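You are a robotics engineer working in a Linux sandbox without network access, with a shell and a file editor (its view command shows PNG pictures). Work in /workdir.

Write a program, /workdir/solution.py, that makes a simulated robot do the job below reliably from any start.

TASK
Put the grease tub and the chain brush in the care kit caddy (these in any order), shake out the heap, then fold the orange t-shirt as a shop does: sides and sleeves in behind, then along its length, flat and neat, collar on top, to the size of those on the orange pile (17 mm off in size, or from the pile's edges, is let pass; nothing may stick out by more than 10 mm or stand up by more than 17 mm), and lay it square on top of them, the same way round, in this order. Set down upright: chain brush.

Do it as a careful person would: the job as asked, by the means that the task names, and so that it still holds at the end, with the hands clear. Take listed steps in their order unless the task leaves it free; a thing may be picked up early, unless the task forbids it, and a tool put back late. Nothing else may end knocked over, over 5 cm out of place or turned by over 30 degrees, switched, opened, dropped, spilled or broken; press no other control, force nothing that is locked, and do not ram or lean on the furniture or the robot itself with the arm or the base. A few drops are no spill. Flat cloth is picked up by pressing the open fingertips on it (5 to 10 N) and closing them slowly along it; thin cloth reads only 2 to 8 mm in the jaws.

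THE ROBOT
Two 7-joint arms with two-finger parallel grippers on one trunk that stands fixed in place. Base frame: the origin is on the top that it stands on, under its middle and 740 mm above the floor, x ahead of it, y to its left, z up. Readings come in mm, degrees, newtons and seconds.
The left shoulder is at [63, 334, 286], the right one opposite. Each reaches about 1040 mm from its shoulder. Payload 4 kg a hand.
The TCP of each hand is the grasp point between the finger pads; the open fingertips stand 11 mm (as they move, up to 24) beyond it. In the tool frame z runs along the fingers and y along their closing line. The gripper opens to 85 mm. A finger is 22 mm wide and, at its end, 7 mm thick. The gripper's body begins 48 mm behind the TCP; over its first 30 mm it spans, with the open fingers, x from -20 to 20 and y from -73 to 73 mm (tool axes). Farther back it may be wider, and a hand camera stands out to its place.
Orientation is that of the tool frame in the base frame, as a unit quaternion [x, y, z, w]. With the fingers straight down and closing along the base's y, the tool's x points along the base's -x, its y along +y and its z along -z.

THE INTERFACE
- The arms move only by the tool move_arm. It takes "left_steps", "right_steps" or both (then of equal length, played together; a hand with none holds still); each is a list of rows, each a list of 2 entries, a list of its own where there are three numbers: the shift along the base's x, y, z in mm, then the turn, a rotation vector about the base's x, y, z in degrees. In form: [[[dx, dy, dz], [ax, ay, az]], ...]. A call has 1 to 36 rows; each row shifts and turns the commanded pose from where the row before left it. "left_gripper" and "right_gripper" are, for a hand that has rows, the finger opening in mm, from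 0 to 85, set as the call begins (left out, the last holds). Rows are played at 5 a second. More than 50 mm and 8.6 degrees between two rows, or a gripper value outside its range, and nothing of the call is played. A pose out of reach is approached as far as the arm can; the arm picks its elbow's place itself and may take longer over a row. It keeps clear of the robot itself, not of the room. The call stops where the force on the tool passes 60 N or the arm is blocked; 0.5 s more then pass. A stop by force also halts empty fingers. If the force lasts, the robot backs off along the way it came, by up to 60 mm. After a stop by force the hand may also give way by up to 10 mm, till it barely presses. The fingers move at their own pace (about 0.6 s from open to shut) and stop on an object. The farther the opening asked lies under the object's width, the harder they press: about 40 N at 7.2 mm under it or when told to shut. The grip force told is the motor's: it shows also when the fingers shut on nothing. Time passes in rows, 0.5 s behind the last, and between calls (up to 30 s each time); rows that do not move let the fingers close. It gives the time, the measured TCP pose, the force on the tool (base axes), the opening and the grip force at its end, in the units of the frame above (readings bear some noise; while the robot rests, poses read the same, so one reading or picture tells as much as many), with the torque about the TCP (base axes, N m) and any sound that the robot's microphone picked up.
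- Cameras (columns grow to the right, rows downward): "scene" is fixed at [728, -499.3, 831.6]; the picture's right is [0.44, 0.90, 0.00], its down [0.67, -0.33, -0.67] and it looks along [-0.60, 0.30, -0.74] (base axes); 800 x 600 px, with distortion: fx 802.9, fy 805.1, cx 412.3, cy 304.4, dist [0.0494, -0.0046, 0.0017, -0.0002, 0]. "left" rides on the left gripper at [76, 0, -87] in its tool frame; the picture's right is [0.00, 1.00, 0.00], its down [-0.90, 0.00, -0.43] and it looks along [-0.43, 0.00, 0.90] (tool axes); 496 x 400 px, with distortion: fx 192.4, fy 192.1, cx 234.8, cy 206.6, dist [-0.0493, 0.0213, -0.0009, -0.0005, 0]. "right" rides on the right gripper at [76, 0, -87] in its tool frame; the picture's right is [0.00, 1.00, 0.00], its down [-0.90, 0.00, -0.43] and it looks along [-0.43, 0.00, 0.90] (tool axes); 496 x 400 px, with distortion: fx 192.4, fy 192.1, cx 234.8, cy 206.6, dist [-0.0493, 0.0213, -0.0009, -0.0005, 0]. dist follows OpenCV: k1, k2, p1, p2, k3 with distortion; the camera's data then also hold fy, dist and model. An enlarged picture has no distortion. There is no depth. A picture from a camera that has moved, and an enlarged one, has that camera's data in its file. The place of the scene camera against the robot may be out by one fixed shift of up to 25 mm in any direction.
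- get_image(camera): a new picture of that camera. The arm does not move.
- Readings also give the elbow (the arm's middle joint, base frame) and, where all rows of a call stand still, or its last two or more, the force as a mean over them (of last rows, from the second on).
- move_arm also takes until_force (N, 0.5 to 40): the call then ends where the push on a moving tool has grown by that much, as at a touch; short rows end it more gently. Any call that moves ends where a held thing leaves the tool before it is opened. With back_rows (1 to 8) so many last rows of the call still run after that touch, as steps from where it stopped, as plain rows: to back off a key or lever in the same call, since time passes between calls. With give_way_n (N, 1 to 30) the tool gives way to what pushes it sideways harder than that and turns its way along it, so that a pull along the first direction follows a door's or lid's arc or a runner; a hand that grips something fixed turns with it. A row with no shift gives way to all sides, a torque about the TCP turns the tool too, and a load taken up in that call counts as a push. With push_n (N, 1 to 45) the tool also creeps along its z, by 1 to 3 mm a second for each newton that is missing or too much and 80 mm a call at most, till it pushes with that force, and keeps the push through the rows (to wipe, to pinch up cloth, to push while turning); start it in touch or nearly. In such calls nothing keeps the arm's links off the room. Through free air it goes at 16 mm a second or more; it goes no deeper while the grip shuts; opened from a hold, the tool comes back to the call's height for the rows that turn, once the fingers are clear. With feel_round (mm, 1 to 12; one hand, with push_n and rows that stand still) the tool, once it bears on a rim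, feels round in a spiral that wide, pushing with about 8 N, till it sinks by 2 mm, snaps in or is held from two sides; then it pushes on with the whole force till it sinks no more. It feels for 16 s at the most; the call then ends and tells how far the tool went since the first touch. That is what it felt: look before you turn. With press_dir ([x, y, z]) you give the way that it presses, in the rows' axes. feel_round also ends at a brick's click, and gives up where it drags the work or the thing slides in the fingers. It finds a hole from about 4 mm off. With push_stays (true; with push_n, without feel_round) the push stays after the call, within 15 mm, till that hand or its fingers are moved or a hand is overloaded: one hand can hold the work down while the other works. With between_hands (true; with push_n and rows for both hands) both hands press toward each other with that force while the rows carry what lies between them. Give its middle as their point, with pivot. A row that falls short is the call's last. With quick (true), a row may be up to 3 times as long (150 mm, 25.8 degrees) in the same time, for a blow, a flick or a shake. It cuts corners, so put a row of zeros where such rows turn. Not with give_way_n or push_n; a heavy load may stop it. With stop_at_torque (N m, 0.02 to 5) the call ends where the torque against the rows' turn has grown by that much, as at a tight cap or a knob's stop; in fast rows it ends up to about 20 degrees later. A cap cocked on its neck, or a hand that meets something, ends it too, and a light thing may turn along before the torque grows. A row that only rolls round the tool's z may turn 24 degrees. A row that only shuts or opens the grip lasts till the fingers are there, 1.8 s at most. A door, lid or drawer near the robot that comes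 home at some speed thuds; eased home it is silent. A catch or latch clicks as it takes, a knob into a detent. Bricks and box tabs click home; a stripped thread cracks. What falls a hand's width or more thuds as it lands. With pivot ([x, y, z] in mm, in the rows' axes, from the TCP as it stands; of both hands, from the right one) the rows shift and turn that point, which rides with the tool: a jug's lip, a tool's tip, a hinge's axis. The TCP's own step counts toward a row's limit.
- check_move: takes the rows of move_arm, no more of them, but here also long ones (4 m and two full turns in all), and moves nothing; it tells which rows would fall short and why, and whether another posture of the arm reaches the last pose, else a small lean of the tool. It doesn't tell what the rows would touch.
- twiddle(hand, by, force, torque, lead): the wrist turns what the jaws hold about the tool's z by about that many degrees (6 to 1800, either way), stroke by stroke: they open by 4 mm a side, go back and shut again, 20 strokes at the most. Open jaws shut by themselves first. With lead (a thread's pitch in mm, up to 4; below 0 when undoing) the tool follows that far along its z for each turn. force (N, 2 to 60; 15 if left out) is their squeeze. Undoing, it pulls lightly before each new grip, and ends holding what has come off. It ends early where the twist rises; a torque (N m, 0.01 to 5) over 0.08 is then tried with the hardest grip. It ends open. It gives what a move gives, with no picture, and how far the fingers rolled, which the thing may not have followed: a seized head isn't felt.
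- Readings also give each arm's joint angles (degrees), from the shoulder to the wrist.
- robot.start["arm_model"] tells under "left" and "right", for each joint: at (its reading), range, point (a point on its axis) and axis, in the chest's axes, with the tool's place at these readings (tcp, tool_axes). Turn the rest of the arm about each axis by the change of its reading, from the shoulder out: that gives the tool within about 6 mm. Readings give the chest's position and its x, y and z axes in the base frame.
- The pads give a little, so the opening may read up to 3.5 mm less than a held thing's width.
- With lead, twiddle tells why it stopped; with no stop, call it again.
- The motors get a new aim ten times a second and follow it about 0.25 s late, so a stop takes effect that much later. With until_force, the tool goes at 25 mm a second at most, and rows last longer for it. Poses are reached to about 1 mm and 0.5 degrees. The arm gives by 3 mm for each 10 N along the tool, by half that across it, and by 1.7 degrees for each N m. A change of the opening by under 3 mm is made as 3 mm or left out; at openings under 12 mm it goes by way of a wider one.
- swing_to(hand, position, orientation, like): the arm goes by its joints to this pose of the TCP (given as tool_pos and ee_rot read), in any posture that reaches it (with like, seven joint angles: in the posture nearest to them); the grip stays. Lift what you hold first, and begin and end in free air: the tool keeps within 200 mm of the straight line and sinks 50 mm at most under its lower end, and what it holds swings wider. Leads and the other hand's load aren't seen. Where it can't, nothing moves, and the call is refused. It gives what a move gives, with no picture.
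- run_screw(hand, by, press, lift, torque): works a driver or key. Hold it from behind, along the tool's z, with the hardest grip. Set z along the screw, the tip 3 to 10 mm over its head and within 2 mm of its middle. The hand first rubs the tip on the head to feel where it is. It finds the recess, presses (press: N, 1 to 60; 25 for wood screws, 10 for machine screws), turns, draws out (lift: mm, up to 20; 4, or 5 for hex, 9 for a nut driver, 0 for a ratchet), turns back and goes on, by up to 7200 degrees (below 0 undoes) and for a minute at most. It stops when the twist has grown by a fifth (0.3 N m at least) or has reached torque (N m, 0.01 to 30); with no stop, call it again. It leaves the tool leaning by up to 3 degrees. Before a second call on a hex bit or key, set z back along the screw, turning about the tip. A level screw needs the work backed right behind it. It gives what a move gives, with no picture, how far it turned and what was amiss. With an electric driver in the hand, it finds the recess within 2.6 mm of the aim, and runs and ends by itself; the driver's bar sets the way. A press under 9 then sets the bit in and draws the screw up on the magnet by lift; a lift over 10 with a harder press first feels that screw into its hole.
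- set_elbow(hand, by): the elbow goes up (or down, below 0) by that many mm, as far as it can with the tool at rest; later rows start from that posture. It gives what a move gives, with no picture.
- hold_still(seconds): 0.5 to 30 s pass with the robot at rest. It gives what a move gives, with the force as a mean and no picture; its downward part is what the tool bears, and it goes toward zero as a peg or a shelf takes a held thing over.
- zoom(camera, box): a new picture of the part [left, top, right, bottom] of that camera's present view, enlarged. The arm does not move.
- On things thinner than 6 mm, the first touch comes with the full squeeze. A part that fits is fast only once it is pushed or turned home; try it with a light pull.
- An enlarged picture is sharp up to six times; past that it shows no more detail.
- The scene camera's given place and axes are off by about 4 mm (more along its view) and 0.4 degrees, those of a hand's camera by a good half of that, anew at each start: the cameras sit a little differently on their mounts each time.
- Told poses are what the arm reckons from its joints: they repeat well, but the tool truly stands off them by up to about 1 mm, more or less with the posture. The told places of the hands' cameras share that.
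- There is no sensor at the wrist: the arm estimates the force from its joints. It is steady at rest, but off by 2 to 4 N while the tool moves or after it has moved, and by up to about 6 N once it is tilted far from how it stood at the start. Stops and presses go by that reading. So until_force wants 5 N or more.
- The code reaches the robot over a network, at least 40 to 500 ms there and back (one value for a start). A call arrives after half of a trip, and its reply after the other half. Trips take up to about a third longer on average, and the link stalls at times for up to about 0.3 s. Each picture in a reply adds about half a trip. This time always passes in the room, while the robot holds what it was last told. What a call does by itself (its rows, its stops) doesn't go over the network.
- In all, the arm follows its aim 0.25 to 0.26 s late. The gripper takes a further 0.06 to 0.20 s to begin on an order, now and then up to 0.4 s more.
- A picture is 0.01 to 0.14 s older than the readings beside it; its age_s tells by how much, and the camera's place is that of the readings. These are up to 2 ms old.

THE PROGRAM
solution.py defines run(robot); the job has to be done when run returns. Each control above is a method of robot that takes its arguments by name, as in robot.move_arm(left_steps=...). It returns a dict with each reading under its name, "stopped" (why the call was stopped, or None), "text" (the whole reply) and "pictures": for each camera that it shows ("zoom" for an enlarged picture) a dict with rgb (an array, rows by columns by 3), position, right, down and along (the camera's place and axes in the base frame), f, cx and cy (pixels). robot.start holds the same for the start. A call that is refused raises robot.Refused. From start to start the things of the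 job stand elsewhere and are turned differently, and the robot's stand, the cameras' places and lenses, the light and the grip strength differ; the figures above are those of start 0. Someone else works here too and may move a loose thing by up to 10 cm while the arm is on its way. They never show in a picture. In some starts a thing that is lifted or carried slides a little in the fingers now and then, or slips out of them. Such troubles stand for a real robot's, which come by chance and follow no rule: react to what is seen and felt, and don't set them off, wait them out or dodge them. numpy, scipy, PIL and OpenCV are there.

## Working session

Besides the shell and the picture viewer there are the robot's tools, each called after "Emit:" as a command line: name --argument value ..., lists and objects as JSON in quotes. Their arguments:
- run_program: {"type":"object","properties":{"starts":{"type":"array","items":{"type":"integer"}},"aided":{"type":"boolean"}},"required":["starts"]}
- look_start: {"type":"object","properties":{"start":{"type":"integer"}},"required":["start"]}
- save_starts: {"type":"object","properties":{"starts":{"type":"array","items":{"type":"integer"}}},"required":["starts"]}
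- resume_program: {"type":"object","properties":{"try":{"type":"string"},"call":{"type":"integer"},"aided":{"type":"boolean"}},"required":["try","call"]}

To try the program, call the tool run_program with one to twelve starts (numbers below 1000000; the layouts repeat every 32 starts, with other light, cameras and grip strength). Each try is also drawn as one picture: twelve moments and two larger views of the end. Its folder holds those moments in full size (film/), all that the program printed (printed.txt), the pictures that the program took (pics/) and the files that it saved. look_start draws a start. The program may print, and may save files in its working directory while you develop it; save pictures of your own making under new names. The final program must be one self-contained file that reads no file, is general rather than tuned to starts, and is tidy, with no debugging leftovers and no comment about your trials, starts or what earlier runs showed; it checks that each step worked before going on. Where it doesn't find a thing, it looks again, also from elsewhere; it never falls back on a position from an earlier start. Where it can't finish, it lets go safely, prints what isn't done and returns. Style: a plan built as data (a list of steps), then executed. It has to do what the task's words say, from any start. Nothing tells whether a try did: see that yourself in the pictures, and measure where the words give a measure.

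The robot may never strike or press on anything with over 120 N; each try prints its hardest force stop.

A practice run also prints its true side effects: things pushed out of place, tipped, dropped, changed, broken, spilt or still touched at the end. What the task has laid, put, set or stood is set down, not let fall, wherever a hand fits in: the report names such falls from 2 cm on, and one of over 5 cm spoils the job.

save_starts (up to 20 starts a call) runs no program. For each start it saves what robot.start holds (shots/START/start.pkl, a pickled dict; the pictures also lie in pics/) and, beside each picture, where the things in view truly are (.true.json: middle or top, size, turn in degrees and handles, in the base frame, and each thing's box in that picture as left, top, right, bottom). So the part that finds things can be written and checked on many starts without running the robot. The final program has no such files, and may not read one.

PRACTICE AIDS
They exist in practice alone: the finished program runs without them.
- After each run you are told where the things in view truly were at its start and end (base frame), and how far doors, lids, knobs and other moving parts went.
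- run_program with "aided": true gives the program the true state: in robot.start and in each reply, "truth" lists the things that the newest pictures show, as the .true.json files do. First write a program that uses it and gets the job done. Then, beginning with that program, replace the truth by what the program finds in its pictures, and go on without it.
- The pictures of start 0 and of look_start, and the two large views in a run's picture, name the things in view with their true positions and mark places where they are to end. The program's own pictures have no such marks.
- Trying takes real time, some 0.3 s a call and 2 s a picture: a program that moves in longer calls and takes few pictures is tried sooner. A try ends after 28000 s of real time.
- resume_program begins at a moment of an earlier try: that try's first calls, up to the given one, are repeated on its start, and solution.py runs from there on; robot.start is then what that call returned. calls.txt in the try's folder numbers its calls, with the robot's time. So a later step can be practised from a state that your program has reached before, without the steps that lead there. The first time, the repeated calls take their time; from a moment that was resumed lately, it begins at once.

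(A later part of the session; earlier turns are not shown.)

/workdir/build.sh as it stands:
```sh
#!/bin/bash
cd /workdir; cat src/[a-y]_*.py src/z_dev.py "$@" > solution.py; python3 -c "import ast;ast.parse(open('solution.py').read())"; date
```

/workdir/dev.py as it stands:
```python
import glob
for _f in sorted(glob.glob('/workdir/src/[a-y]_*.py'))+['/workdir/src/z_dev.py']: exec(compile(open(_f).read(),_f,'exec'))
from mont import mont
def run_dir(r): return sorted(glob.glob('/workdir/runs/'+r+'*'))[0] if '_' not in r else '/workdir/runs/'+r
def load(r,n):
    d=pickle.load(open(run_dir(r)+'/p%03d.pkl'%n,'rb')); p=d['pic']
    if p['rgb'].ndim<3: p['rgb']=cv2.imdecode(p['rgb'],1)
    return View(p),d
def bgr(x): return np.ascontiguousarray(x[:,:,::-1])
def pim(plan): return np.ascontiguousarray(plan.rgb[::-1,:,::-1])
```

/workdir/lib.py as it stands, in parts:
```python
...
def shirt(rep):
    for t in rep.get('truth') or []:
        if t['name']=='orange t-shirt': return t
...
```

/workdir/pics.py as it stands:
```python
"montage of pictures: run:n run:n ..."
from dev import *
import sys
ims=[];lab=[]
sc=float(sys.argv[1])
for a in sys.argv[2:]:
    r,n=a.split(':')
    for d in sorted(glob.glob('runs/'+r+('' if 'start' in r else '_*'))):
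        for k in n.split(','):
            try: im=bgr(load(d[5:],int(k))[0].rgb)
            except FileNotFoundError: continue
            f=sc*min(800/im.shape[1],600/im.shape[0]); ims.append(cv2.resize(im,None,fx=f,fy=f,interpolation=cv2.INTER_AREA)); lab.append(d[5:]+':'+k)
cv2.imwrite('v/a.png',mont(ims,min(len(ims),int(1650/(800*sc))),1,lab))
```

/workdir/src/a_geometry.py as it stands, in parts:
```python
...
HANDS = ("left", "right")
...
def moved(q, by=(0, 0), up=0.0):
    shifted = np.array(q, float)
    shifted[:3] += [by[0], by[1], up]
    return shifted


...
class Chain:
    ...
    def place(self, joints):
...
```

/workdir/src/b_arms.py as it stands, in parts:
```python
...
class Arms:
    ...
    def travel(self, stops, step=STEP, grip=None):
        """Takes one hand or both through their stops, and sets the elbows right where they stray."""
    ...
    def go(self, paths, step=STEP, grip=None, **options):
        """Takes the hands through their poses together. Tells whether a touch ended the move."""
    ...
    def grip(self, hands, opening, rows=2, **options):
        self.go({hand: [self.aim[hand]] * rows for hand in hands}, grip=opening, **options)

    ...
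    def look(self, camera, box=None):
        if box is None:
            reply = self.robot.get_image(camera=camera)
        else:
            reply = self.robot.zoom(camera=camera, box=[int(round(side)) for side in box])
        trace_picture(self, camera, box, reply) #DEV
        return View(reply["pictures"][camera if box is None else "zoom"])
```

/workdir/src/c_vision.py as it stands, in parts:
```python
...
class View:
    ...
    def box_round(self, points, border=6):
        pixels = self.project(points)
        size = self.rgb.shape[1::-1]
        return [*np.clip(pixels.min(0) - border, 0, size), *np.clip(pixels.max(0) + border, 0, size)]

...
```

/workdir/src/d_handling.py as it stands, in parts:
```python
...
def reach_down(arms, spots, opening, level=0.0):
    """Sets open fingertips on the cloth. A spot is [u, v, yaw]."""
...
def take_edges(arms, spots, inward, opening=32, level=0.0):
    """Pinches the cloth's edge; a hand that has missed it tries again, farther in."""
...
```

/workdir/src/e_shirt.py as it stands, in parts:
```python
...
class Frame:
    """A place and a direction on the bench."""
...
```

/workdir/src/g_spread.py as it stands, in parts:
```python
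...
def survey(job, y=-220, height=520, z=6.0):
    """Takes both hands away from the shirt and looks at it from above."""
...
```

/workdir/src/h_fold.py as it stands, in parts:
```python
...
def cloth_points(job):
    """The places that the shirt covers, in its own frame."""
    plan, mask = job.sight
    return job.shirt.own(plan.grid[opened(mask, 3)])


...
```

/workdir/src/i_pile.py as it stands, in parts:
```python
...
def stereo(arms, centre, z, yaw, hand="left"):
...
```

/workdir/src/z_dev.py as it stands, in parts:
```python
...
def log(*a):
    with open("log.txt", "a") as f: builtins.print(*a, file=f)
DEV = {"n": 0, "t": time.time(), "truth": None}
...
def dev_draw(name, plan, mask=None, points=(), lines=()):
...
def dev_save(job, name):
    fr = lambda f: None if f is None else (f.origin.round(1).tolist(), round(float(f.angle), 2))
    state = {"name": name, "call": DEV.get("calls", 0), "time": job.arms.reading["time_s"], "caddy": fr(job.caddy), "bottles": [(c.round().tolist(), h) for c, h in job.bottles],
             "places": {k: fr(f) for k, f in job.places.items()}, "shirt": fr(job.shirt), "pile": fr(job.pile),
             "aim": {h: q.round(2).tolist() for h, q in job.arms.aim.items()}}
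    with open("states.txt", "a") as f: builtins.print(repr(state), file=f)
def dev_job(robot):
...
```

```bash
cd /workdir && cat src/f_kit.py; cat ex18.py; cat look.sh; cat runs/030_start9/states.txt | cut -c1-200; ls runs | tail -30
```

```text
# ---------------------------------------------------------------------------------------------
# Finding the care kit
# ---------------------------------------------------------------------------------------------
CADDY_SIZE, CADDY_RIM, TRAY_OFFSET, TRAY_HALF, TRAY_FLOOR = (180.0, 268.0), 22.0, -44.0, 85.0, 4.0
BENCH_EDGE = -250.0


def balanced(plan):
    """The plan's colours as shares of the bench top's grey."""
    rgb = cv2.GaussianBlur(plan.rgb, (0, 0), 0.8).astype(np.float32) + 1
    plain = rgb[plan.seen & (rgb.min(2) > 0.7 * rgb.max(2)) & (rgb[..., 1] < 1.09 * rgb.mean(2))]
    level = plain.sum(1)
    low, high = np.percentile(level, [70, 92])
    return rgb / np.median(plain[(level >= low) & (level <= high)], 0)


def seen_at(plan, image, offset):
    """What each place of a plan finds in an image, so far away from itself."""
    shift = np.column_stack([np.eye(2), -np.asarray(offset) / plan.scale])
    return cv2.warpAffine(image, shift, image.shape[::-1], borderMode=cv2.BORDER_REPLICATE)


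def summit(plan, score):
    peak = plan.grid.reshape(-1, 2)[np.argmax(score)]
    return plan.grid[(score >= 0.9 * score.max()) & (norm(plan.grid - peak) < 8)].mean(0)


def boxes(plan, mask, least):
    """Middle, direction of the long side, width and length of each patch."""
    for part in blobs(mask & plan.seen & (plan.grid[..., 1] > BENCH_EDGE), least):
        centre, (a, b), angle = cv2.minAreaRect(plan.grid[part].astype(np.float32))
        yield Frame(centre, (angle + 90 * (b > a)) % 180), min(a, b), max(a, b), part


def best_box(plan, mask, size, tolerance):
    found = [(np.hypot(width - size[0], length - size[1]), frame)
             for frame, width, length, _ in boxes(plan, mask, 0.4 * size[0] * size[1])]
    misfit, frame = min(found, key=lambda item: item[0], default=(np.inf, None))
    return frame if misfit < tolerance else None


def find_caddy(view, low, high):
    """The caddy: a box of its size that is darker than the bench on all four sides."""
    plan = view.plan(low, high, CADDY_RIM, 2)
    grey = np.log(cv2.GaussianBlur(plan.rgb, (0, 0), 0.7).max(2) + 10.0).astype(np.float32)
    best, found = 0.08, None
    for angle in range(60, 121, 3):
        sides = []
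        for turn, reach, length in ((0, *CADDY_SIZE[::-1]), (90, *CADDY_SIZE), (180, *CADDY_SIZE[::-1]), (270, *CADDY_SIZE)):
            out = toward(angle + turn)
            step = np.clip(seen_at(plan, grey, 6 * out) - seen_at(plan, grey, -4 * out), -0.2, 0.5)
            sides.append(np.mean([seen_at(plan, step, reach / 2 * out + share * length * left_of(out))
                                  for share in np.linspace(-0.45, 0.45, 10)], 0))
        score = (np.min(sides, 0) + np.mean(sides, 0)) / 2 * (np.min(sides, 0) > 0.04)
        if score.max() > best:
            best, found = score.max(), Frame(summit(plan, score), angle)
    log("caddy", round(best, 2)) #DEV
    return found


def find_brush(view, low, high, z=35.0):
    """The brush's wooden back."""
    plan = view.plan(low, high, z)
    colour = balanced(plan)
    r, g, b = cv2.split(colour)
    hue = (g - b) / np.maximum(r - b, 0.01)
    wood = opened((r - b > 0.22 * r) & (r > 0.35) & (hue > 0.3) & (hue < 0.74), 3)
    for part in blobs(wood, 500):
        wood[part] = r[part] > 0.82 * np.percentile(r[part], 70)
    return best_box(plan, opened(wood, 2), (20, 60), 16)


def find_tub(view, low, high, z=38.0):
    """The tub's lid: a round white patch that is brighter than all round it."""
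    plan = view.plan(low, high, z)
    colour = balanced(plan)
    white = cv2.GaussianBlur(closed_grey(colour.min(2), 3), (0, 0), 0.8)
    steps = [np.clip(seen_at(plan, white, 17 * toward(angle)) - seen_at(plan, white, 23.5 * toward(angle)), -0.1, 0.25)
             for angle in range(0, 360, 15)]
    roundness = (np.mean(steps, 0) + np.percentile(steps, 25, axis=0)) / 2
    lettered = cv2.blur(np.clip(colour[..., 0] - colour[..., 1:].max(2), 0, 0.15), (21, 21)) > 0.004
    score = roundness * (1 + lettered) * (cv2.erode(white, disc(14)) > 0.8) * plan.seen * (plan.grid[..., 1] > BENCH_EDGE)
    DEV["tub"] = (score.max(), score[norm(plan.grid - summit(plan, score)) > 25].max()) #DEV
    return Frame(summit(plan, score), 90) if score.max() > 0.15 else None


def find_bottles(view, low, high):
    """Middles and heights of the green and blue bottles and their caps."""
    plan = view.plan(low, high, 20)
    r, g, b = cv2.split(balanced(plan))
    strong = np.maximum(g, b)
    vivid = opened((strong - r > 0.5 * strong) & (strong - r > 0.17) | (strong - r > 0.24), 2)
    for _, width, length, part in boxes(plan, closed(vivid, 3), 80):
        if length < 90:
            tall = width > 25
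            seen = view.project([*plan.grid[part].mean(0), plan.z])
            yield view.on_level(seen, 58 if tall else 18)[0], 98 if tall else 20


# ---------------------------------------------------------------------------------------------
# Putting things in the caddy
# ---------------------------------------------------------------------------------------------
KIT_AREA = ((220.0, BENCH_EDGE), (780.0, 200.0))
TUB = {"name": "grease tub", "find": find_tub, "size": (40, 40, 38), "turns": range(0, 360, 15), "spot": (-30, 35)}
BRUSH = {"name": "chain brush", "find": find_brush, "size": (20, 60, 36), "turns": (0, 180), "spot": (25, -30)}


def bottle_rods(centre, height):
    if height < 50:
        return [upright_rod(centre, height, 9)]
    return [upright_rod(centre, 0.7 * height, 17), upright_rod(centre, height, 6)]


def caddy_rods(caddy):
    corners = caddy.place(np.array([-1, 1, 1, -1, -1]) * (CADDY_SIZE[0] / 2 - 4), np.array([-1, -1, 1, 1, -1]) * (CADDY_SIZE[1] / 2 - 4))
    return [[*a, CADDY_RIM - 5, *b, CADDY_RIM - 5, 5] for a, b in zip(corners, corners[1:])]


def thing_rods(thing, frame):
    width, length, height = thing["size"]
    ends = frame.place(0, np.array([-1, 1]) * (length - width + 1) / 2)
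    return [[*ends[0], z, *ends[1], z, width / 2 + 2] for z in (width / 2, height - width / 3)]


def look_over_kit(job):
    """Finds the caddy, the bottles and the things that belong in the caddy."""
    arms = job.arms
    for centre, height, yaw in (((490, -40), 470, 90), ((540, -60), 430, 60), ((450, -20), 500, 110)):
        arms.travel({"right": [moved(arms.aim["right"][:4], up=max(150 - arms.aim["right"][2], 0)), viewpoint(centre, height, yaw)]})
        arms.untwist("right")
        view = close_view(arms, "right", *KIT_AREA, CADDY_RIM)
        caddy = find_caddy(view, *KIT_AREA)
        bottles = list(find_bottles(view, *KIT_AREA))
        places = {thing["name"]: thing["find"](view, *KIT_AREA) for thing in (TUB, BRUSH)}
        if caddy and all(places.values()):
            job.caddy, job.bottles, job.places = caddy, bottles, places
            return
    raise Trouble("the caddy, the tub or the brush is not in view")


def kit_rods(job, but=None):
    rods = caddy_rods(job.caddy) + [rod for bottle in job.bottles for rod in bottle_rods(*bottle)]
    return np.array(rods + [rod for thing in (TUB, BRUSH) if thing is not but for rod in thing_rods(thing, job.places[thing["name"]])])


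def in_tray(job, frame):
    return np.all(np.abs(job.caddy.own(frame.origin) - [0, TRAY_OFFSET]) < TRAY_HALF - 15)


def backed_off(q, by):
    """The pose drawn back along the fingers."""
    back = np.array(q, float)
    back[..., :3] -= by * tool_axes(q)[..., 2]
    return back


def choose_grasp(arms, thing, frame, opening):
    """The clearest way to take a standing thing by its sides."""
    yaws = [in_range("right", frame.origin, frame.angle + turn) for turn in thing["turns"]]
    poses = np.vstack([with_leans([*frame.origin, z, yaw]) for yaw in yaws for z in (12, 18, 24)])
    sideways = np.abs(np.sum(poses[:, 4:] * left_of(toward(poses[:, 3])).T, 1))
    cost = sum(arms.strain("right", backed_off(poses, by), opening, 0, arms.other_arm("right")) for by in (0, 30)) / 2
    cost += 3 * sideways + 0.8 * poses[:, 2] + 0.04 * np.abs(poses[:, 3] - arms.aim["right"][3])
    return poses[np.argmin(cost)]


def hover_over(job, thing, opening):
    """Brings the open hand over a thing, until a last look shows it still in place. Gives the grasp."""
    arms, frame = job.arms, job.places[thing["name"]]
    for _ in range(4):
        grasp = choose_grasp(arms, thing, frame, opening)
        hover = backed_off(grasp, 80)
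        above = backed_off(grasp, 170)
        arms.travel({"right": [[*arms.aim["right"][:3], above[3]], moved(above[:4], up=60)]}, grip=opening)
        arms.go({"right": above})
        arms.untwist("right")
        arms.go({"right": hover})
        area = frame.origin - 130, frame.origin + 130
        seen = thing["find"](arms.look("right"), *area)
        log("hover", thing["name"], grasp.round(), seen and (seen.origin - frame.origin).round(1)) #DEV
        if seen is None:
            raise Trouble("the %s is no longer where it was seen" % thing["name"])
        shift, turn = seen.origin - frame.origin, wrap(2 * (seen.angle - frame.angle)) / 2
        if norm(shift) < 9 and abs(turn) < 10:
            return moved(grasp, shift)
        frame = seen
    raise Trouble("the %s does not stay in place" % thing["name"])


def carrying_height(job, thing, start, end):
    """How high a thing has to be lifted to pass over all that stands on its way."""
    way = np.linspace(start, end, 30)
    tops = [rod[5] + rod[6] for rod in kit_rods(job, thing)
            if norm(way[:, None] - np.linspace(rod[:2], rod[3:5], 20)).min() < rod[6] + thing["size"][1] / 2 + 4]
    return max(tops + [CADDY_RIM]) + 12


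def stow(job, thing):
    """Stands a thing in the caddy's tray, and looks whether it is there."""
    arms, width = job.arms, thing["size"][0]
    if in_tray(job, job.places[thing["name"]]):
        return
    arms.things = kit_rods(job, thing)
    opening = width + 20
    grasp = hover_over(job, thing, opening)
    if arms.go({"right": [backed_off(grasp, 45), grasp]}, step=5, until_force=7):
        raise Trouble("the fingers met something on their way to the %s" % thing["name"])
    arms.grip(["right"], width - 7, rows=3)
    if abs(arms.gap("right") - width) > 5:
        raise Trouble("the %s is not in the jaws" % thing["name"])
    spot = job.caddy.place(thing["spot"][0], thing["spot"][1] + TRAY_OFFSET)
    lifted = moved(grasp, up=carrying_height(job, thing, grasp[:2], spot))
    over = moved(lifted, spot - grasp[:2])
    arms.go({"right": [lifted, lifted, over, over]}, step=35)
    arms.go({"right": moved(grasp, spot - grasp[:2], TRAY_FLOOR - 4)}, step=5, until_force=7)
    arms.grip(["right"], opening)
    arms.go({"right": backed_off(arms.aim["right"], 110)})
    look_over_kit(job)
    if not in_tray(job, job.places[thing["name"]]):
        raise Trouble("the %s is not in the caddy" % thing["name"])


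def shots(arms):
    q = (arms.aim["left"] + arms.aim["right"]) / 2
    arms.look("scene", arms.look("scene").box_round([[q[0] + a, q[1] + b, z] for a in (-130, 130) for b in (-130, 130) for z in (max(q[2] - 260, 0), q[2])]))


def run(robot):
    job = dev_job(robot); arms, shirt = job.arms, job.shirt
    plan, mask = survey(job, -90, 400, 10)
    own = cloth_points(job)
    sides = np.percentile(own[abs(own[:, 1] + 50) < 10, 0], [99.5, 0.5])
    grips = {hand: (x, own[abs(own[:, 0] - x) < 8, 1].max() - 14) for hand, x in zip(HANDS, sides + [-21, 21])}
    log("grips", np.round(list(grips.values())).tolist(), sides.round())
    yaws = {"left": shirt.angle + 90, "right": shirt.angle + 270}
    spots = {hand: (*shirt.place(x, y), yaws[hand]) for hand, (x, y) in grips.items()}
    dev_draw("corners", plan, mask, [s[:2] for s in spots.values()])
    arms.travel({"left": [[230, 300, 250, -20], [*spots["left"][:2], 130, yaws["left"]]],
                 "right": [[330, 60, 250, 130], [*spots["right"][:2], 130, yaws["right"]]]}, grip=42)
    take_edges(arms, spots, {hand: -shirt.along for hand in HANDS}, 42, 1)
    start = {hand: arms.aim[hand][:4].copy() for hand in HANDS}
    way = lambda *yz: {hand: [moved(start[hand], y * shirt.along, z) for y, z in yz] for hand in HANDS}
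    arms.travel(way((-15, 60), (-60, 150), (-90, 210), (-30, 225)), step=30)
    shots(arms)
    arms.travel(way((-20, 185), (-30, 170), (-75, 140), (-130, 100), (-175, 58), (-205, 28), (-218, 8)), step=25)
    shots(arms)
    arms.grip(HANDS, 42)
    arms.go({hand: [moved(arms.aim[hand], up=3), moved(arms.aim[hand], -45 * shirt.along, 3), moved(arms.aim[hand], -50 * shirt.along, 60)] for hand in HANDS}, step=12)
    job.shirt = Frame(shirt.place(sides.mean(), -280), shirt.angle + 180)
    arms.travel({"left": [moved(arms.aim["left"][:4], up=60), [*shirt.place(100, -200), 250, 0]],
                 "right": [moved(arms.aim["right"][:4], up=90), [380, 0, 260, 120]]})
    dev_save(job, "turned")
    stereo(arms, job.shirt.place(0, -110), 20, -90)
    arms.look("scene", arms.look("scene").box_round([[*job.shirt.place(a, b), z] for a in (-130, 130) for b in (-250, 30) for z in (0, 50)]))
    log("CENTRE", *job.shirt.place(0, -110).round(), job.shirt.angle)
#!/bin/bash
# look.sh run first [bench] : relief + scene
rm -f v/a.png v/b.png
if [ -n "$3" ]; then W=$(grep CENTRE runs/$1/log.txt | tail -1 | awk '{print $2","$3","$4}'); Z=0; else W=pile; Z=62; fi
python3 hm.py " $W" $Z $1:$2,$(($2+2)),$(($2+4)) && cp v/a.png v/b.png && python3 pics.py 0.65 $1:$(($2+6)) && python3 -c "
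import cv2,numpy as np
a=cv2.imread('v/b.png');b=cv2.imread('v/a.png');h=a.shape[0];b=cv2.resize(b,None,fx=h/b.shape[0],fy=h/b.shape[0]);cv2.imwrite('v/a.png',np.hstack([a,b]))"
{'name': 'make room', 'call': 0, 'caddy': None, 'bottles': [], 'places': {}, 'shirt': None, 'pile': None, 'aim': {'left': [354.68, 293.03, 338.4, -134.89, 0.0, 0.0], 'right': [734.36, -118.55, 292.1, 
{'name': 'find the care kit', 'call': 1, 'caddy': None, 'bottles': [], 'places': {}, 'shirt': None, 'pile': None, 'aim': {'left': [-50.0, 180.0, 306.0, -60.0, 0.0, 0.0], 'right': [734.36, -118.55, 292
{'name': 'put the grease tub in the caddy', 'call': 4, 'caddy': ([546.0, -68.0], 90.0), 'bottles': [([397.0, 116.0], 98), ([399.0, 51.0], 98), ([401.0, -199.0], 20), ([401.0, -153.0], 20)], 'places': 
{'name': 'put the chain brush in the caddy', 'call': 17, 'caddy': ([546.0, -68.0], 90.0), 'bottles': [([397.0, 116.0], 98), ([399.0, 50.0], 98), ([400.0, -199.0], 20)], 'places': {'grease tub': ([575.
{'name': 'open the heap', 'call': 29, 'caddy': ([546.0, -68.6], 90.0), 'bottles': [([397.0, 116.0], 98), ([399.0, 50.0], 98), ([401.0, -199.0], 20)], 'places': {'grease tub': ([575.4, -76.2], 90.0), '
{'name': 'shake the shirt by its sleeves', 'call': 44, 'caddy': ([546.0, -68.6], 90.0), 'bottles': [([397.0, 116.0], 98), ([399.0, 50.0], 98), ([401.0, -199.0], 20)], 'places': {'grease tub': ([575.4,
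{'name': 'shake the shirt by its hem', 'call': 54, 'caddy': ([546.0, -68.6], 90.0), 'bottles': [([397.0, 116.0], 98), ([399.0, 50.0], 98), ([401.0, -199.0], 20)], 'places': {'grease tub': ([575.4, -76
{'name': 'lay the shirt face down', 'call': 63, 'caddy': ([546.0, -68.6], 90.0), 'bottles': [([397.0, 116.0], 98), ([399.0, 50.0], 98), ([401.0, -199.0], 20)], 'places': {'grease tub': ([575.4, -76.2]
{'name': 'fold the first side in', 'call': 70, 'caddy': ([546.0, -68.6], 90.0), 'bottles': [([397.0, 116.0], 98), ([399.0, 50.0], 98), ([401.0, -199.0], 20)], 'places': {'grease tub': ([575.4, -76.2],
{'name': 'fold the second side in', 'call': 78, 'caddy': ([546.0, -68.6], 90.0), 'bottles': [([397.0, 116.0], 98), ([399.0, 50.0], 98), ([401.0, -199.0], 20)], 'places': {'grease tub': ([575.4, -76.2]
{'name': 'fold the shirt along its length', 'call': 86, 'caddy': ([546.0, -68.6], 90.0), 'bottles': [([397.0, 116.0], 98), ([399.0, 50.0], 98), ([401.0, -199.0], 20)], 'places': {'grease tub': ([575.4
{'name': 'find the pile', 'call': 95, 'caddy': ([546.0, -68.6], 90.0), 'bottles': [([397.0, 116.0], 98), ([399.0, 50.0], 98), ([401.0, -199.0], 20)], 'places': {'grease tub': ([575.4, -76.2], 90.0), '
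{'name': 'lay the shirt on the pile', 'call': 104, 'caddy': ([546.0, -68.6], 90.0), 'bottles': [([397.0, 116.0], 98), ([399.0, 50.0], 98), ([401.0, -199.0], 20)], 'places': {'grease tub': ([575.4, -76
{'name': 'look at the pile', 'call': 115, 'caddy': ([546.0, -68.6], 90.0), 'bottles': [([397.0, 116.0], 98), ([399.0, 50.0], 98), ([401.0, -199.0], 20)], 'places': {'grease tub': ([575.4, -76.2], 90.0
029_start31
029_start5
029_start6
030_start0
030_start1
030_start11
030_start13
030_start16
030_start17
030_start2
030_start3
030_start4
030_start6
030_start8
030_start9
031_start1
032_start9
033_start9
034_start9
035_start9
036_start0
036_start13
036_start14
036_start18
036_start20
036_start8
037_start9
038_start9
039_start9
040_start9
```

View /workdir/start0/pics/000_scene.png

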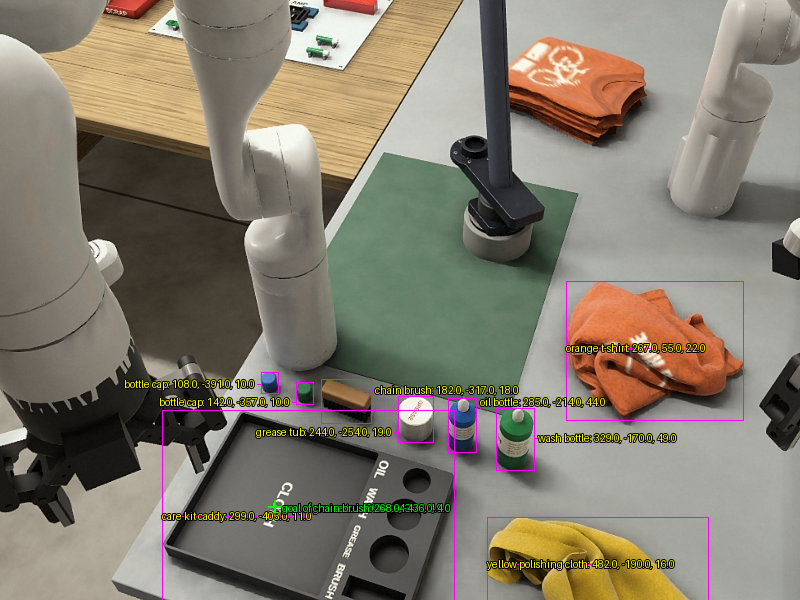

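```bash
cd /workdir && cat > ex19.py <<'EOF'


def shots(arms):
    q = (arms.aim["left"] + arms.aim["right"]) / 2
    arms.look("scene", arms.look("scene").box_round([[q[0] + a, q[1] + b, z] for a in (-130, 130) for b in (-130, 130) for z in (max(q[2] - 200, 0), q[2] + 20)]))


def run(robot):
    job = dev_job(robot); arms, shirt = job.arms, job.shirt
    plan, mask = survey(job, -90, 400, 12)
    own = cloth_points(job)
    y = -115
    sides = np.percentile(own[abs(own[:, 1] - y) < 14, 0], [99.5, 0.5])
    log("sides", sides.round(), np.percentile(own[:, 1], [0.2, 99.8]).round())
    inward = {"left": -shirt.across, "right": shirt.across}
    yaws = {"left": shirt.angle, "right": shirt.angle + 180}
    spots = {hand: (*(shirt.place(x, y) + 13 * inward[hand]), yaws[hand]) for hand, x in zip(HANDS, sides)}
    arms.travel({"left": [[230, 300, 250, -20], [*spots["left"][:2], 130, yaws["left"]]],
                 "right": [[330, 40, 250, 130], [*spots["right"][:2], 130, yaws["right"]]]}, grip=42)
    reach_down(arms, spots, 42, 3)
    for opening, by in ((30, 6), (18, 6), (0, 5)):
        arms.go({hand: [moved(arms.aim[hand], by * inward[hand])] for hand in HANDS}, grip=opening)
    shots(arms)
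    start = {hand: arms.aim[hand].copy() for hand in HANDS}
    arms.go({hand: [moved(start[hand], -3 * inward[hand], 30), moved(start[hand], -5 * inward[hand], 130)] for hand in HANDS}, step=20)
    arms.grip(HANDS, 0, rows=8)
    shots(arms)
    arms.go({hand: [moved(start[hand], -5 * inward[hand], 10)] for hand in HANDS}, step=15)
    shots(arms)
    arms.go({hand: [moved(arms.aim[hand], -12 * inward[hand])] * 2 for hand in HANDS}, grip=42)
    arms.go({hand: [moved(arms.aim[hand], -6 * inward[hand], 60)] for hand in HANDS}, step=20)
    arms.travel({"left": [moved(arms.aim["left"][:4], up=60), [*shirt.place(100, -200), 250, 0]],
                 "right": [moved(arms.aim["right"][:4], up=90), [380, 0, 260, 120]]})
    stereo(arms, job.shirt.place(0, -110), 20, -90)
    arms.look("scene", arms.look("scene").box_round([[*job.shirt.place(a, b), z] for a in (-130, 130) for b in (-250, 30) for z in (0, 50)]))
    log("CENTRE", *job.shirt.place(0, -110).round(), job.shirt.angle)
EOF
./build.sh states_.py ex19.py; grep -c 030_start9 states_.py; cat pics.py plus.py | head -60
```

```text
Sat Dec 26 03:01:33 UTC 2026
1
"montage of pictures: run:n run:n ..."
from dev import *
import sys
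ims=[];lab=[]
sc=float(sys.argv[1])
for a in sys.argv[2:]:
    r,n=a.split(':')
    for d in sorted(glob.glob('runs/'+r+('' if 'start' in r else '_*'))):
        for k in n.split(','):
            try: im=bgr(load(d[5:],int(k))[0].rgb)
            except FileNotFoundError: continue
            f=sc*min(800/im.shape[1],600/im.shape[0]); ims.append(cv2.resize(im,None,fx=f,fy=f,interpolation=cv2.INTER_AREA)); lab.append(d[5:]+':'+k)
cv2.imwrite('v/a.png',mont(ims,min(len(ims),int(1650/(800*sc))),1,lab))
"plus.py run:n,n : append pictures to v/a.png as a second row"
from dev import *
import sys
a=cv2.imread('v/a.png'); r,ns=sys.argv[1].split(':'); ims=[bgr(load(r,int(n))[0].rgb) for n in ns.split(',')]; ims=[cv2.resize(i,None,fx=330/i.shape[0],fy=330/i.shape[0],interpolation=cv2.INTER_AREA) for i in ims]; b=np.hstack(ims)
if a is not None: w=max(a.shape[1],b.shape[1]); b=np.vstack([np.pad(i,((0,0),(0,w-i.shape[1]),(0,0))) for i in (a,b)])
cv2.imwrite('v/a.png',b)
```

Emit:
resume_program --try "030_start9" --call 104 --aided true

```text
start 9: the program ran to its end; ended at 264 s after 31 calls; force stops 0; side effects: none; picture: runs/041_start9/film.png
truly, at the start (base frame, mm): grease tub middle [285.0, -294.0, 19.0], turned -27.0 degrees; care kit caddy top [304.0, -471.0, 4.0], turned -45.0 degrees; chain brush middle [216.0, -347.0, 18.0], turned -57.0 degrees; orange t-shirt middle [384.0, -10.0, 22.0], its own corners (two of the hem, then the upper outer ends) [[329.0, -1.0, 3.0], [391.0, -8.0, 2.0], [376.0, -80.0, 1.0], [412.0, 110.0, 2.0]], the middle of its top edge [442.0, -7.0, 2.0], 22% lying open; care kit caddy middle [334.0, -441.0, 11.0], turned -45.0 degrees; wash bottle middle [364.0, -206.0, 49.0], turned -45.0 degrees; yellow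 polishing cloth middle [517.0, -226.0, 16.0], its own corners [[541.0, -240.0, 1.0], [475.0, -301.0, 1.0], [583.0, -285.0, 48.0], [618.0, -148.0, 1.0]], 27% lying open; oil bottle middle [320.0, -250.0, 44.0], turned -45.0 degrees
truly, at the end (base frame, mm): grease tub middle [354.0, -462.0, 23.0], turned -27.0 degrees; care kit caddy top [304.0, -471.0, 4.0], turned -45.0 degrees; chain brush middle [270.0, -468.0, 22.0], turned -56.0 degrees; orange t-shirt middle [312.0, -42.0, 14.0], its own corners (two of the hem, then the upper outer ends) [[340.0, -132.0, 16.0], [386.0, -105.0, 6.0], [315.0, -56.0, 28.0], [345.0, -75.0, 9.0]], the middle of its top edge [380.0, -139.0, 3.0], 27% lying open; oil bottle middle [320.0, -250.0, 44.0], turned -45.0 degrees; wash bottle middle [364.0, -206.0, 49.0], turned -45.0 degrees; bottle cap middle [177.0, -392.0, 10.0], turned -45.0 degrees; yellow polishing cloth middle [517.0, -226.0, 16.0], its own corners [[541.0, -240.0, 1.0], [475.0, -301.0, 1.0], [583.0, -285.0, 48.0], [618.0, -148.0, 1.0]], 27% lying open; care kit caddy middle [334.0, -441.0, 11.0], turned -45.0 degrees; bottle cap middle [144.0, -426.0, 10.0], turned -45.0 degrees
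```

```bash
cd /workdir; cut -c1-150 runs/041_start9/log.txt | grep -v "pic " | tail -40; ./look.sh 041_start9 10 b && python3 plus.py 041_start9:4,6,8
```

```text
resumed 030_start9 lay the shirt on the pile 104 229.3
#105 l 12 r  7 t232.7 [281, 197, 289, -90, 0, 0] e0.7 F [-2, 0, -1] gap 29.7  sw-1 q 56 23 3 75 -1 81 82 
#105 r 12 r  7 t232.7 [450, -40, 260, 20, 0, 0] e0.6 F [-1, -1, 2] gap 30.4  sw4 q -23 -9 -16 118 -2 69 -16 
sides [105. -85.] [-223.   -4.]
#108 l 22 r  4 t238.4 [278, 273, 130, -14, 0, 0] e0.3 F [-1, 1, 0] gap 41.6  sw-10 q 58 31 19 95 -12 55 24 
#108 r 22 r  4 t238.4 [239, 112, 129, 166, 0, 0] e1.7 F [0, 0, 2] gap 42.2  sw-12 q 20 17 -37 123 15 44 53 
#109 l  5 r  8 t240.2 [278, 273, 6, -14, 0, 0] e3.6 F [-2, 0, 7] gap 42.2  sw-9 q 55 43 15 102 -18 37 29 
#109 r  5 r  8 t240.2 [239, 116, 7, 166, 0, 1] e4.8 F [0, 0, 11] gap 43.2  sw-11 q 37 33 -18 132 34 18 34 
#110 l  1 r 10 t241.5 [277, 267, 7, -13, 0, 0] e4.7 F [1, -1, 7] gap 28.4  sw-9 q 55 43 15 102 -18 37 28 
#110 r  1 r 10 t241.5 [241, 121, 8, 166, 0, 1] e5.7 F [0, -1, 12] gap 29.7  sw-11 q 36 33 -19 131 34 18 35 
#111 l  1 r 12 t242.8 [276, 262, 8, -13, 0, -1] e5.4 F [-1, 0, 10] gap 17.2  sw-9 q 56 42 15 102 -18 37 28 
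#111 r  1 r 12 t242.8 [242, 126, 9, 166, 0, 0] e6.1 F [-1, -5, 14] gap 17.5  sw-12 q 35 34 -20 130 34 20 36 
#112 l  1 r 22 t244.2 [276, 258, 8, -13, 1, 0] e5.9 F [0, 4, 9] gap 8.2  sw-9 q 57 42 15 103 -18 36 27 TIGHT {'other arm': (5, 1)}
#112 r  1 r 22 t244.2 [244, 131, 9, 166, 0, 0] e6.2 F [-1, -4, 16] gap 5.0  sw-12 q 35 34 -20 129 34 21 36 TIGHT {'other arm': (5, 1)}
#115 l  7 r 27 t246.7 [274, 261, 133, -13, 0, 0] e1.4 F [1, 0, -3] gap 4.3  sw-10 q 60 30 20 96 -13 55 23 TIGHT {'other arm': (6, 0)}
#115 r  7 r 27 t246.7 [242, 126, 134, 166, 0, 0] e1.4 F [0, -2, 0] gap 5.0  sw-13 q 19 18 -38 121 15 45 53 TIGHT {'other arm': (6, 0)}
#116 l  8 r 17 t248.9 [274, 261, 133, -13, 0, 0] e1.2 F [1, 0, -3] gap 4.3  sw-10 q 60 30 20 96 -13 55 23 
#116 r  8 r 17 t248.9 [242, 126, 134, 166, 0, 0] e1.1 F [0, -1, 0] gap 5.0  sw-13 q 19 18 -38 121 16 45 53 
#119 l  8 r 16 t251.4 [275, 261, 14, -13, 0, 0] e1.4 F [-1, 0, 1] gap 4.3  sw-10 q 57 42 16 102 -18 37 28 
#119 r  8 r 16 t251.4 [243, 126, 14, 166, 0, 0] e2.1 F [0, -1, 3] gap 5.0  sw-13 q 34 33 -22 129 34 22 36 
#122 l  2 r  9 t252.8 [278, 273, 13, -13, 0, 0] e0.6 F [-1, -1, -2] gap 42.2  sw-10 q 55 42 16 102 -18 37 29 TIGHT {'other arm': (5, 0)}
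#122 r  2 r  9 t252.8 [241, 114, 14, 166, 0, 0] e2.0 F [0, -1, 2] gap 41.6  sw-12 q 35 32 -21 131 34 20 34 TIGHT {'other arm': (5, 0)}
#123 l  4 r  7 t254.3 [279, 279, 74, -13, 0, 0] e1.3 F [2, 1, -2] gap 42.2  sw-10 q 56 36 18 99 -15 46 27 
#123 r  4 r  7 t254.3 [239, 108, 74, 166, 0, 0] e1.7 F [-1, 0, -1] gap 41.6  sw-14 q 26 24 -32 129 24 32 43 
#124 l  8 r  2 t256.6 [196, 301, 249, 0, 0, 0] e1.7 F [-1, 0, -1] gap 42.2  sw-7 q 61 13 26 98 -6 69 10 
#124 r  8 r  2 t256.6 [379, 0, 259, 120, 0, 0] e1.3 F [-2, 1, 0] gap 41.6  sw7 q -9 -11 -20 120 -4 70 66 
#125 l 12 r  2 t259.7 [262, 230, 240, -90, 0, 0] e1.0 F [0, 1, -3] gap 42.2  sw-2 q 54 22 6 86 -2 71 87 
#128 l  2 r  1 t261.1 [190, 230, 239, -90, 0, 0] e1.0 F [0, -1, 0] gap 42.2  sw-1 q 55 13 5 100 -1 67 85 
#131 l  4 r  1 t262.9 [332, 231, 238, -90, 0, 0] e1.0 F [-1, 0, -2] gap 42.2  sw-3 q 53 31 7 71 -4 77 88 
CENTRE 261.0 182.0 -13.59
041_start9:10,12,14 1.5s pct 5,25,50,75,95,99.5 [ 8. 22. 26. 32. 40. 44.]
```

View /workdir/v/a.png

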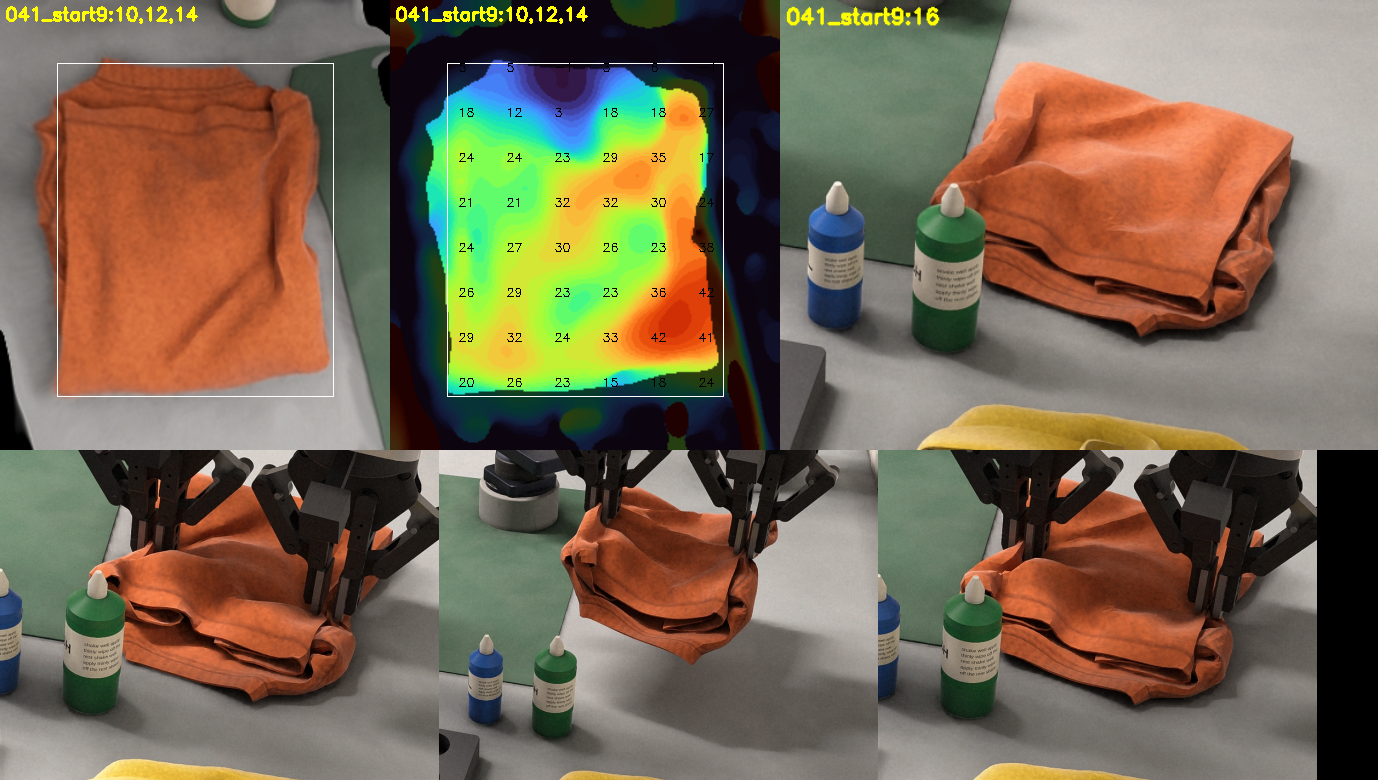

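```bash
cd /workdir && cat > exlib.py <<'EOF'


def shots(arms, down=200, half=130):
    q = (arms.aim["left"] + arms.aim["right"]) / 2
    arms.look("scene", arms.look("scene").box_round([[q[0] + a, q[1] + b, z] for a in (-half, half) for b in (-half, half) for z in (max(q[2] - down, 0), q[2] + 20)]))


def bench_check(job):
    arms = job.arms
    stereo(arms, job.shirt.place(0, -110), 20, -90)
    arms.look("scene", arms.look("scene").box_round([[*job.shirt.place(a, b), z] for a in (-130, 130) for b in (-250, 30) for z in (0, 50)]))
    log("CENTRE", *job.shirt.place(0, -110).round(), job.shirt.angle, "first", DEV["n"] - 6)
EOF
cat > ex20.py <<'EOF'


def run(robot):
    job = dev_job(robot); arms, shirt = job.arms, job.shirt
    plan, mask = survey(job)
    own = cloth_points(job)
    sides = np.percentile(own[abs(own[:, 1] + 55) < 12, 0], [99.5, 0.5])
    low = np.percentile(own[own[:, 1] < -380, 0], [99.5, 0.5])
    hem = np.percentile(own[:, 1], 0.5)
    grips = {hand: (x, own[abs(own[:, 0] - x) < 8, 1].max() - 9) for hand, x in zip(HANDS, sides + [-22, 22])}
    log("grips", np.round(list(grips.values())).tolist(), sides.round(), low.round(), hem.round())
    yaws = {"left": shirt.angle + 90, "right": shirt.angle + 270}
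    spots = {hand: (*shirt.place(x, y), yaws[hand]) for hand, (x, y) in grips.items()}
    dev_draw("corners", plan, mask, [s[:2] for s in spots.values()])
    arms.travel({"left": [[230, 300, 250, -20], [*spots["left"][:2], 130, yaws["left"]]],
                 "right": [[330, 40, 250, 130], [*spots["right"][:2], 130, yaws["right"]]]}, grip=40)
    take_edges(arms, spots, {hand: -shirt.along for hand in HANDS}, 40, 1)
    shots(arms)
    start = {hand: arms.aim[hand][:4].copy() for hand in HANDS}
    goal = {hand: np.array([*shirt.place(x - sides.mean() + low.mean(), hem + 4 - (y + 22)), 20, yaws[hand]]) for hand, (x, y) in grips.items()}
    way = lambda *sz: {hand: [moved(start[hand] + s * (goal[hand] - start[hand]), up=z) for s, z in sz] for hand in HANDS}
    arms.travel(way((0.06, 40), (0.2, 80), (0.4, 100), (0.55, 100)), step=30)
    shots(arms, 120, 160)
    arms.travel(way((0.75, 75), (0.9, 35), (1, 0)), step=30)
    shots(arms, 120, 160)
    arms.grip(HANDS, 40)
    arms.go({hand: [moved(arms.aim[hand], up=2), moved(arms.aim[hand], -26 * shirt.along, 4), moved(arms.aim[hand], -28 * shirt.along, 60)] for hand in HANDS}, step=12)
    job.shirt = Frame(shirt.place(low.mean(), hem - 21), shirt.angle + 180)
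    arms.travel({"left": [moved(arms.aim["left"][:4], up=60), [*shirt.place(100, -200), 250, 0]],
                 "right": [moved(arms.aim["right"][:4], up=90), [380, 0, 260, 120]]})
    dev_save(job, "folded")
    bench_check(job)
EOF
cat > go.sh <<'EOF'
#!/bin/bash
# go.sh RUN [extra pics]: log digest + relief montage
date; grep -v "pic \|^#" runs/$1/log.txt | cut -c1-170 | tail -${N:-12}; grep "^#" runs/$1/log.txt | grep "TIGHT\|>" | sed 's/ sw.*TIGHT/ TIGHT/' | cut -c1-150 | tail -8; cat runs/$1/printed.txt | tail -5
F=$(grep -a "first" runs/$1/log.txt | tail -1 | awk '{print $NF}')
if grep -q CENTRE runs/$1/log.txt; then ./look.sh $1 $F b; else ./look.sh $1 $F; fi
[ -n "$2" ] && python3 plus.py $1:$2
EOF
chmod +x go.sh; ./build.sh states_.py exlib.py ex20.py
```

```text
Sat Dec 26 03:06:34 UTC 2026
```

Emit:
resume_program --try "030_start9" --call 86 --aided true

```text
start 9: the program ran to its end; ended at 220 s after 28 calls; force stops 0; side effects: none; picture: runs/042_start9/film.png
truly, at the start (base frame, mm): grease tub middle [285.0, -294.0, 19.0], turned -27.0 degrees; care kit caddy top [304.0, -471.0, 4.0], turned -45.0 degrees; chain brush middle [216.0, -347.0, 18.0], turned -57.0 degrees; orange t-shirt middle [384.0, -10.0, 22.0], its own corners (two of the hem, then the upper outer ends) [[329.0, -1.0, 3.0], [391.0, -8.0, 2.0], [376.0, -80.0, 1.0], [412.0, 110.0, 2.0]], the middle of its top edge [442.0, -7.0, 2.0], 22% lying open; care kit caddy middle [334.0, -441.0, 11.0], turned -45.0 degrees; wash bottle middle [364.0, -206.0, 49.0], turned -45.0 degrees; yellow polishing cloth middle [517.0, -226.0, 16.0], its own corners [[541.0, -240.0, 1.0], [475.0, -301.0, 1.0], [583.0, -285.0, 48.0], [618.0, -148.0, 1.0]],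 27% lying open; oil bottle middle [320.0, -250.0, 44.0], turned -45.0 degrees
truly, at the end (base frame, mm): grease tub middle [354.0, -462.0, 23.0], turned -27.0 degrees; care kit caddy top [304.0, -471.0, 4.0], turned -45.0 degrees; chain brush middle [270.0, -468.0, 22.0], turned -56.0 degrees; orange t-shirt middle [184.0, 145.0, 15.0], its own corners (two of the hem, then the upper outer ends) [[115.0, 217.0, 15.0], [160.0, 247.0, 9.0], [188.0, 147.0, 5.0], [180.0, 139.0, 4.0]], the middle of its top edge [130.0, 230.0, 26.0], 28% lying open; oil bottle middle [320.0, -250.0, 44.0], turned -45.0 degrees; wash bottle middle [364.0, -206.0, 49.0], turned -45.0 degrees; bottle cap middle [177.0, -392.0, 10.0], turned -45.0 degrees; care kit caddy middle [334.0, -441.0, 11.0], turned -45.0 degrees; bottle cap middle [144.0, -426.0, 10.0], turned -45.0 degrees; yellow polishing cloth middle [517.0, -226.0, 16.0], its own corners [[541.0, -240.0, 1.0], [475.0, -301.0, 1.0], [583.0, -285.0, 48.0], [618.0, -148.0, 1.0]], 27% lying open
```

```bash
cd /workdir && ./go.sh 042_start9 4,6,8; grep -o "gap [0-9.]*" runs/042_start9/log.txt | head -14 | tr '\n' ' '
```

```text
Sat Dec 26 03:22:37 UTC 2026
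resumed 030_start9 fold the shirt along its length 86 183.6
grips [[72.0, -28.0], [-71.0, -31.0]] [ 94. -93.] [ 83. -91.] -440.0
CENTRE 27.0 235.0 166.41 first 10
042_start9:10,12,14 2.2s pct 5,25,50,75,95,99.5 [16. 23. 28. 30. 46. 53.]
gap 30.4 gap 29.7 gap 40.3 gap 40.9 gap 40.9 gap 41.9 gap 3.3 gap 2.3 gap 2.6 gap 2.3 gap 2.6 gap 2.3 gap 39.9 gap 40.3 
```

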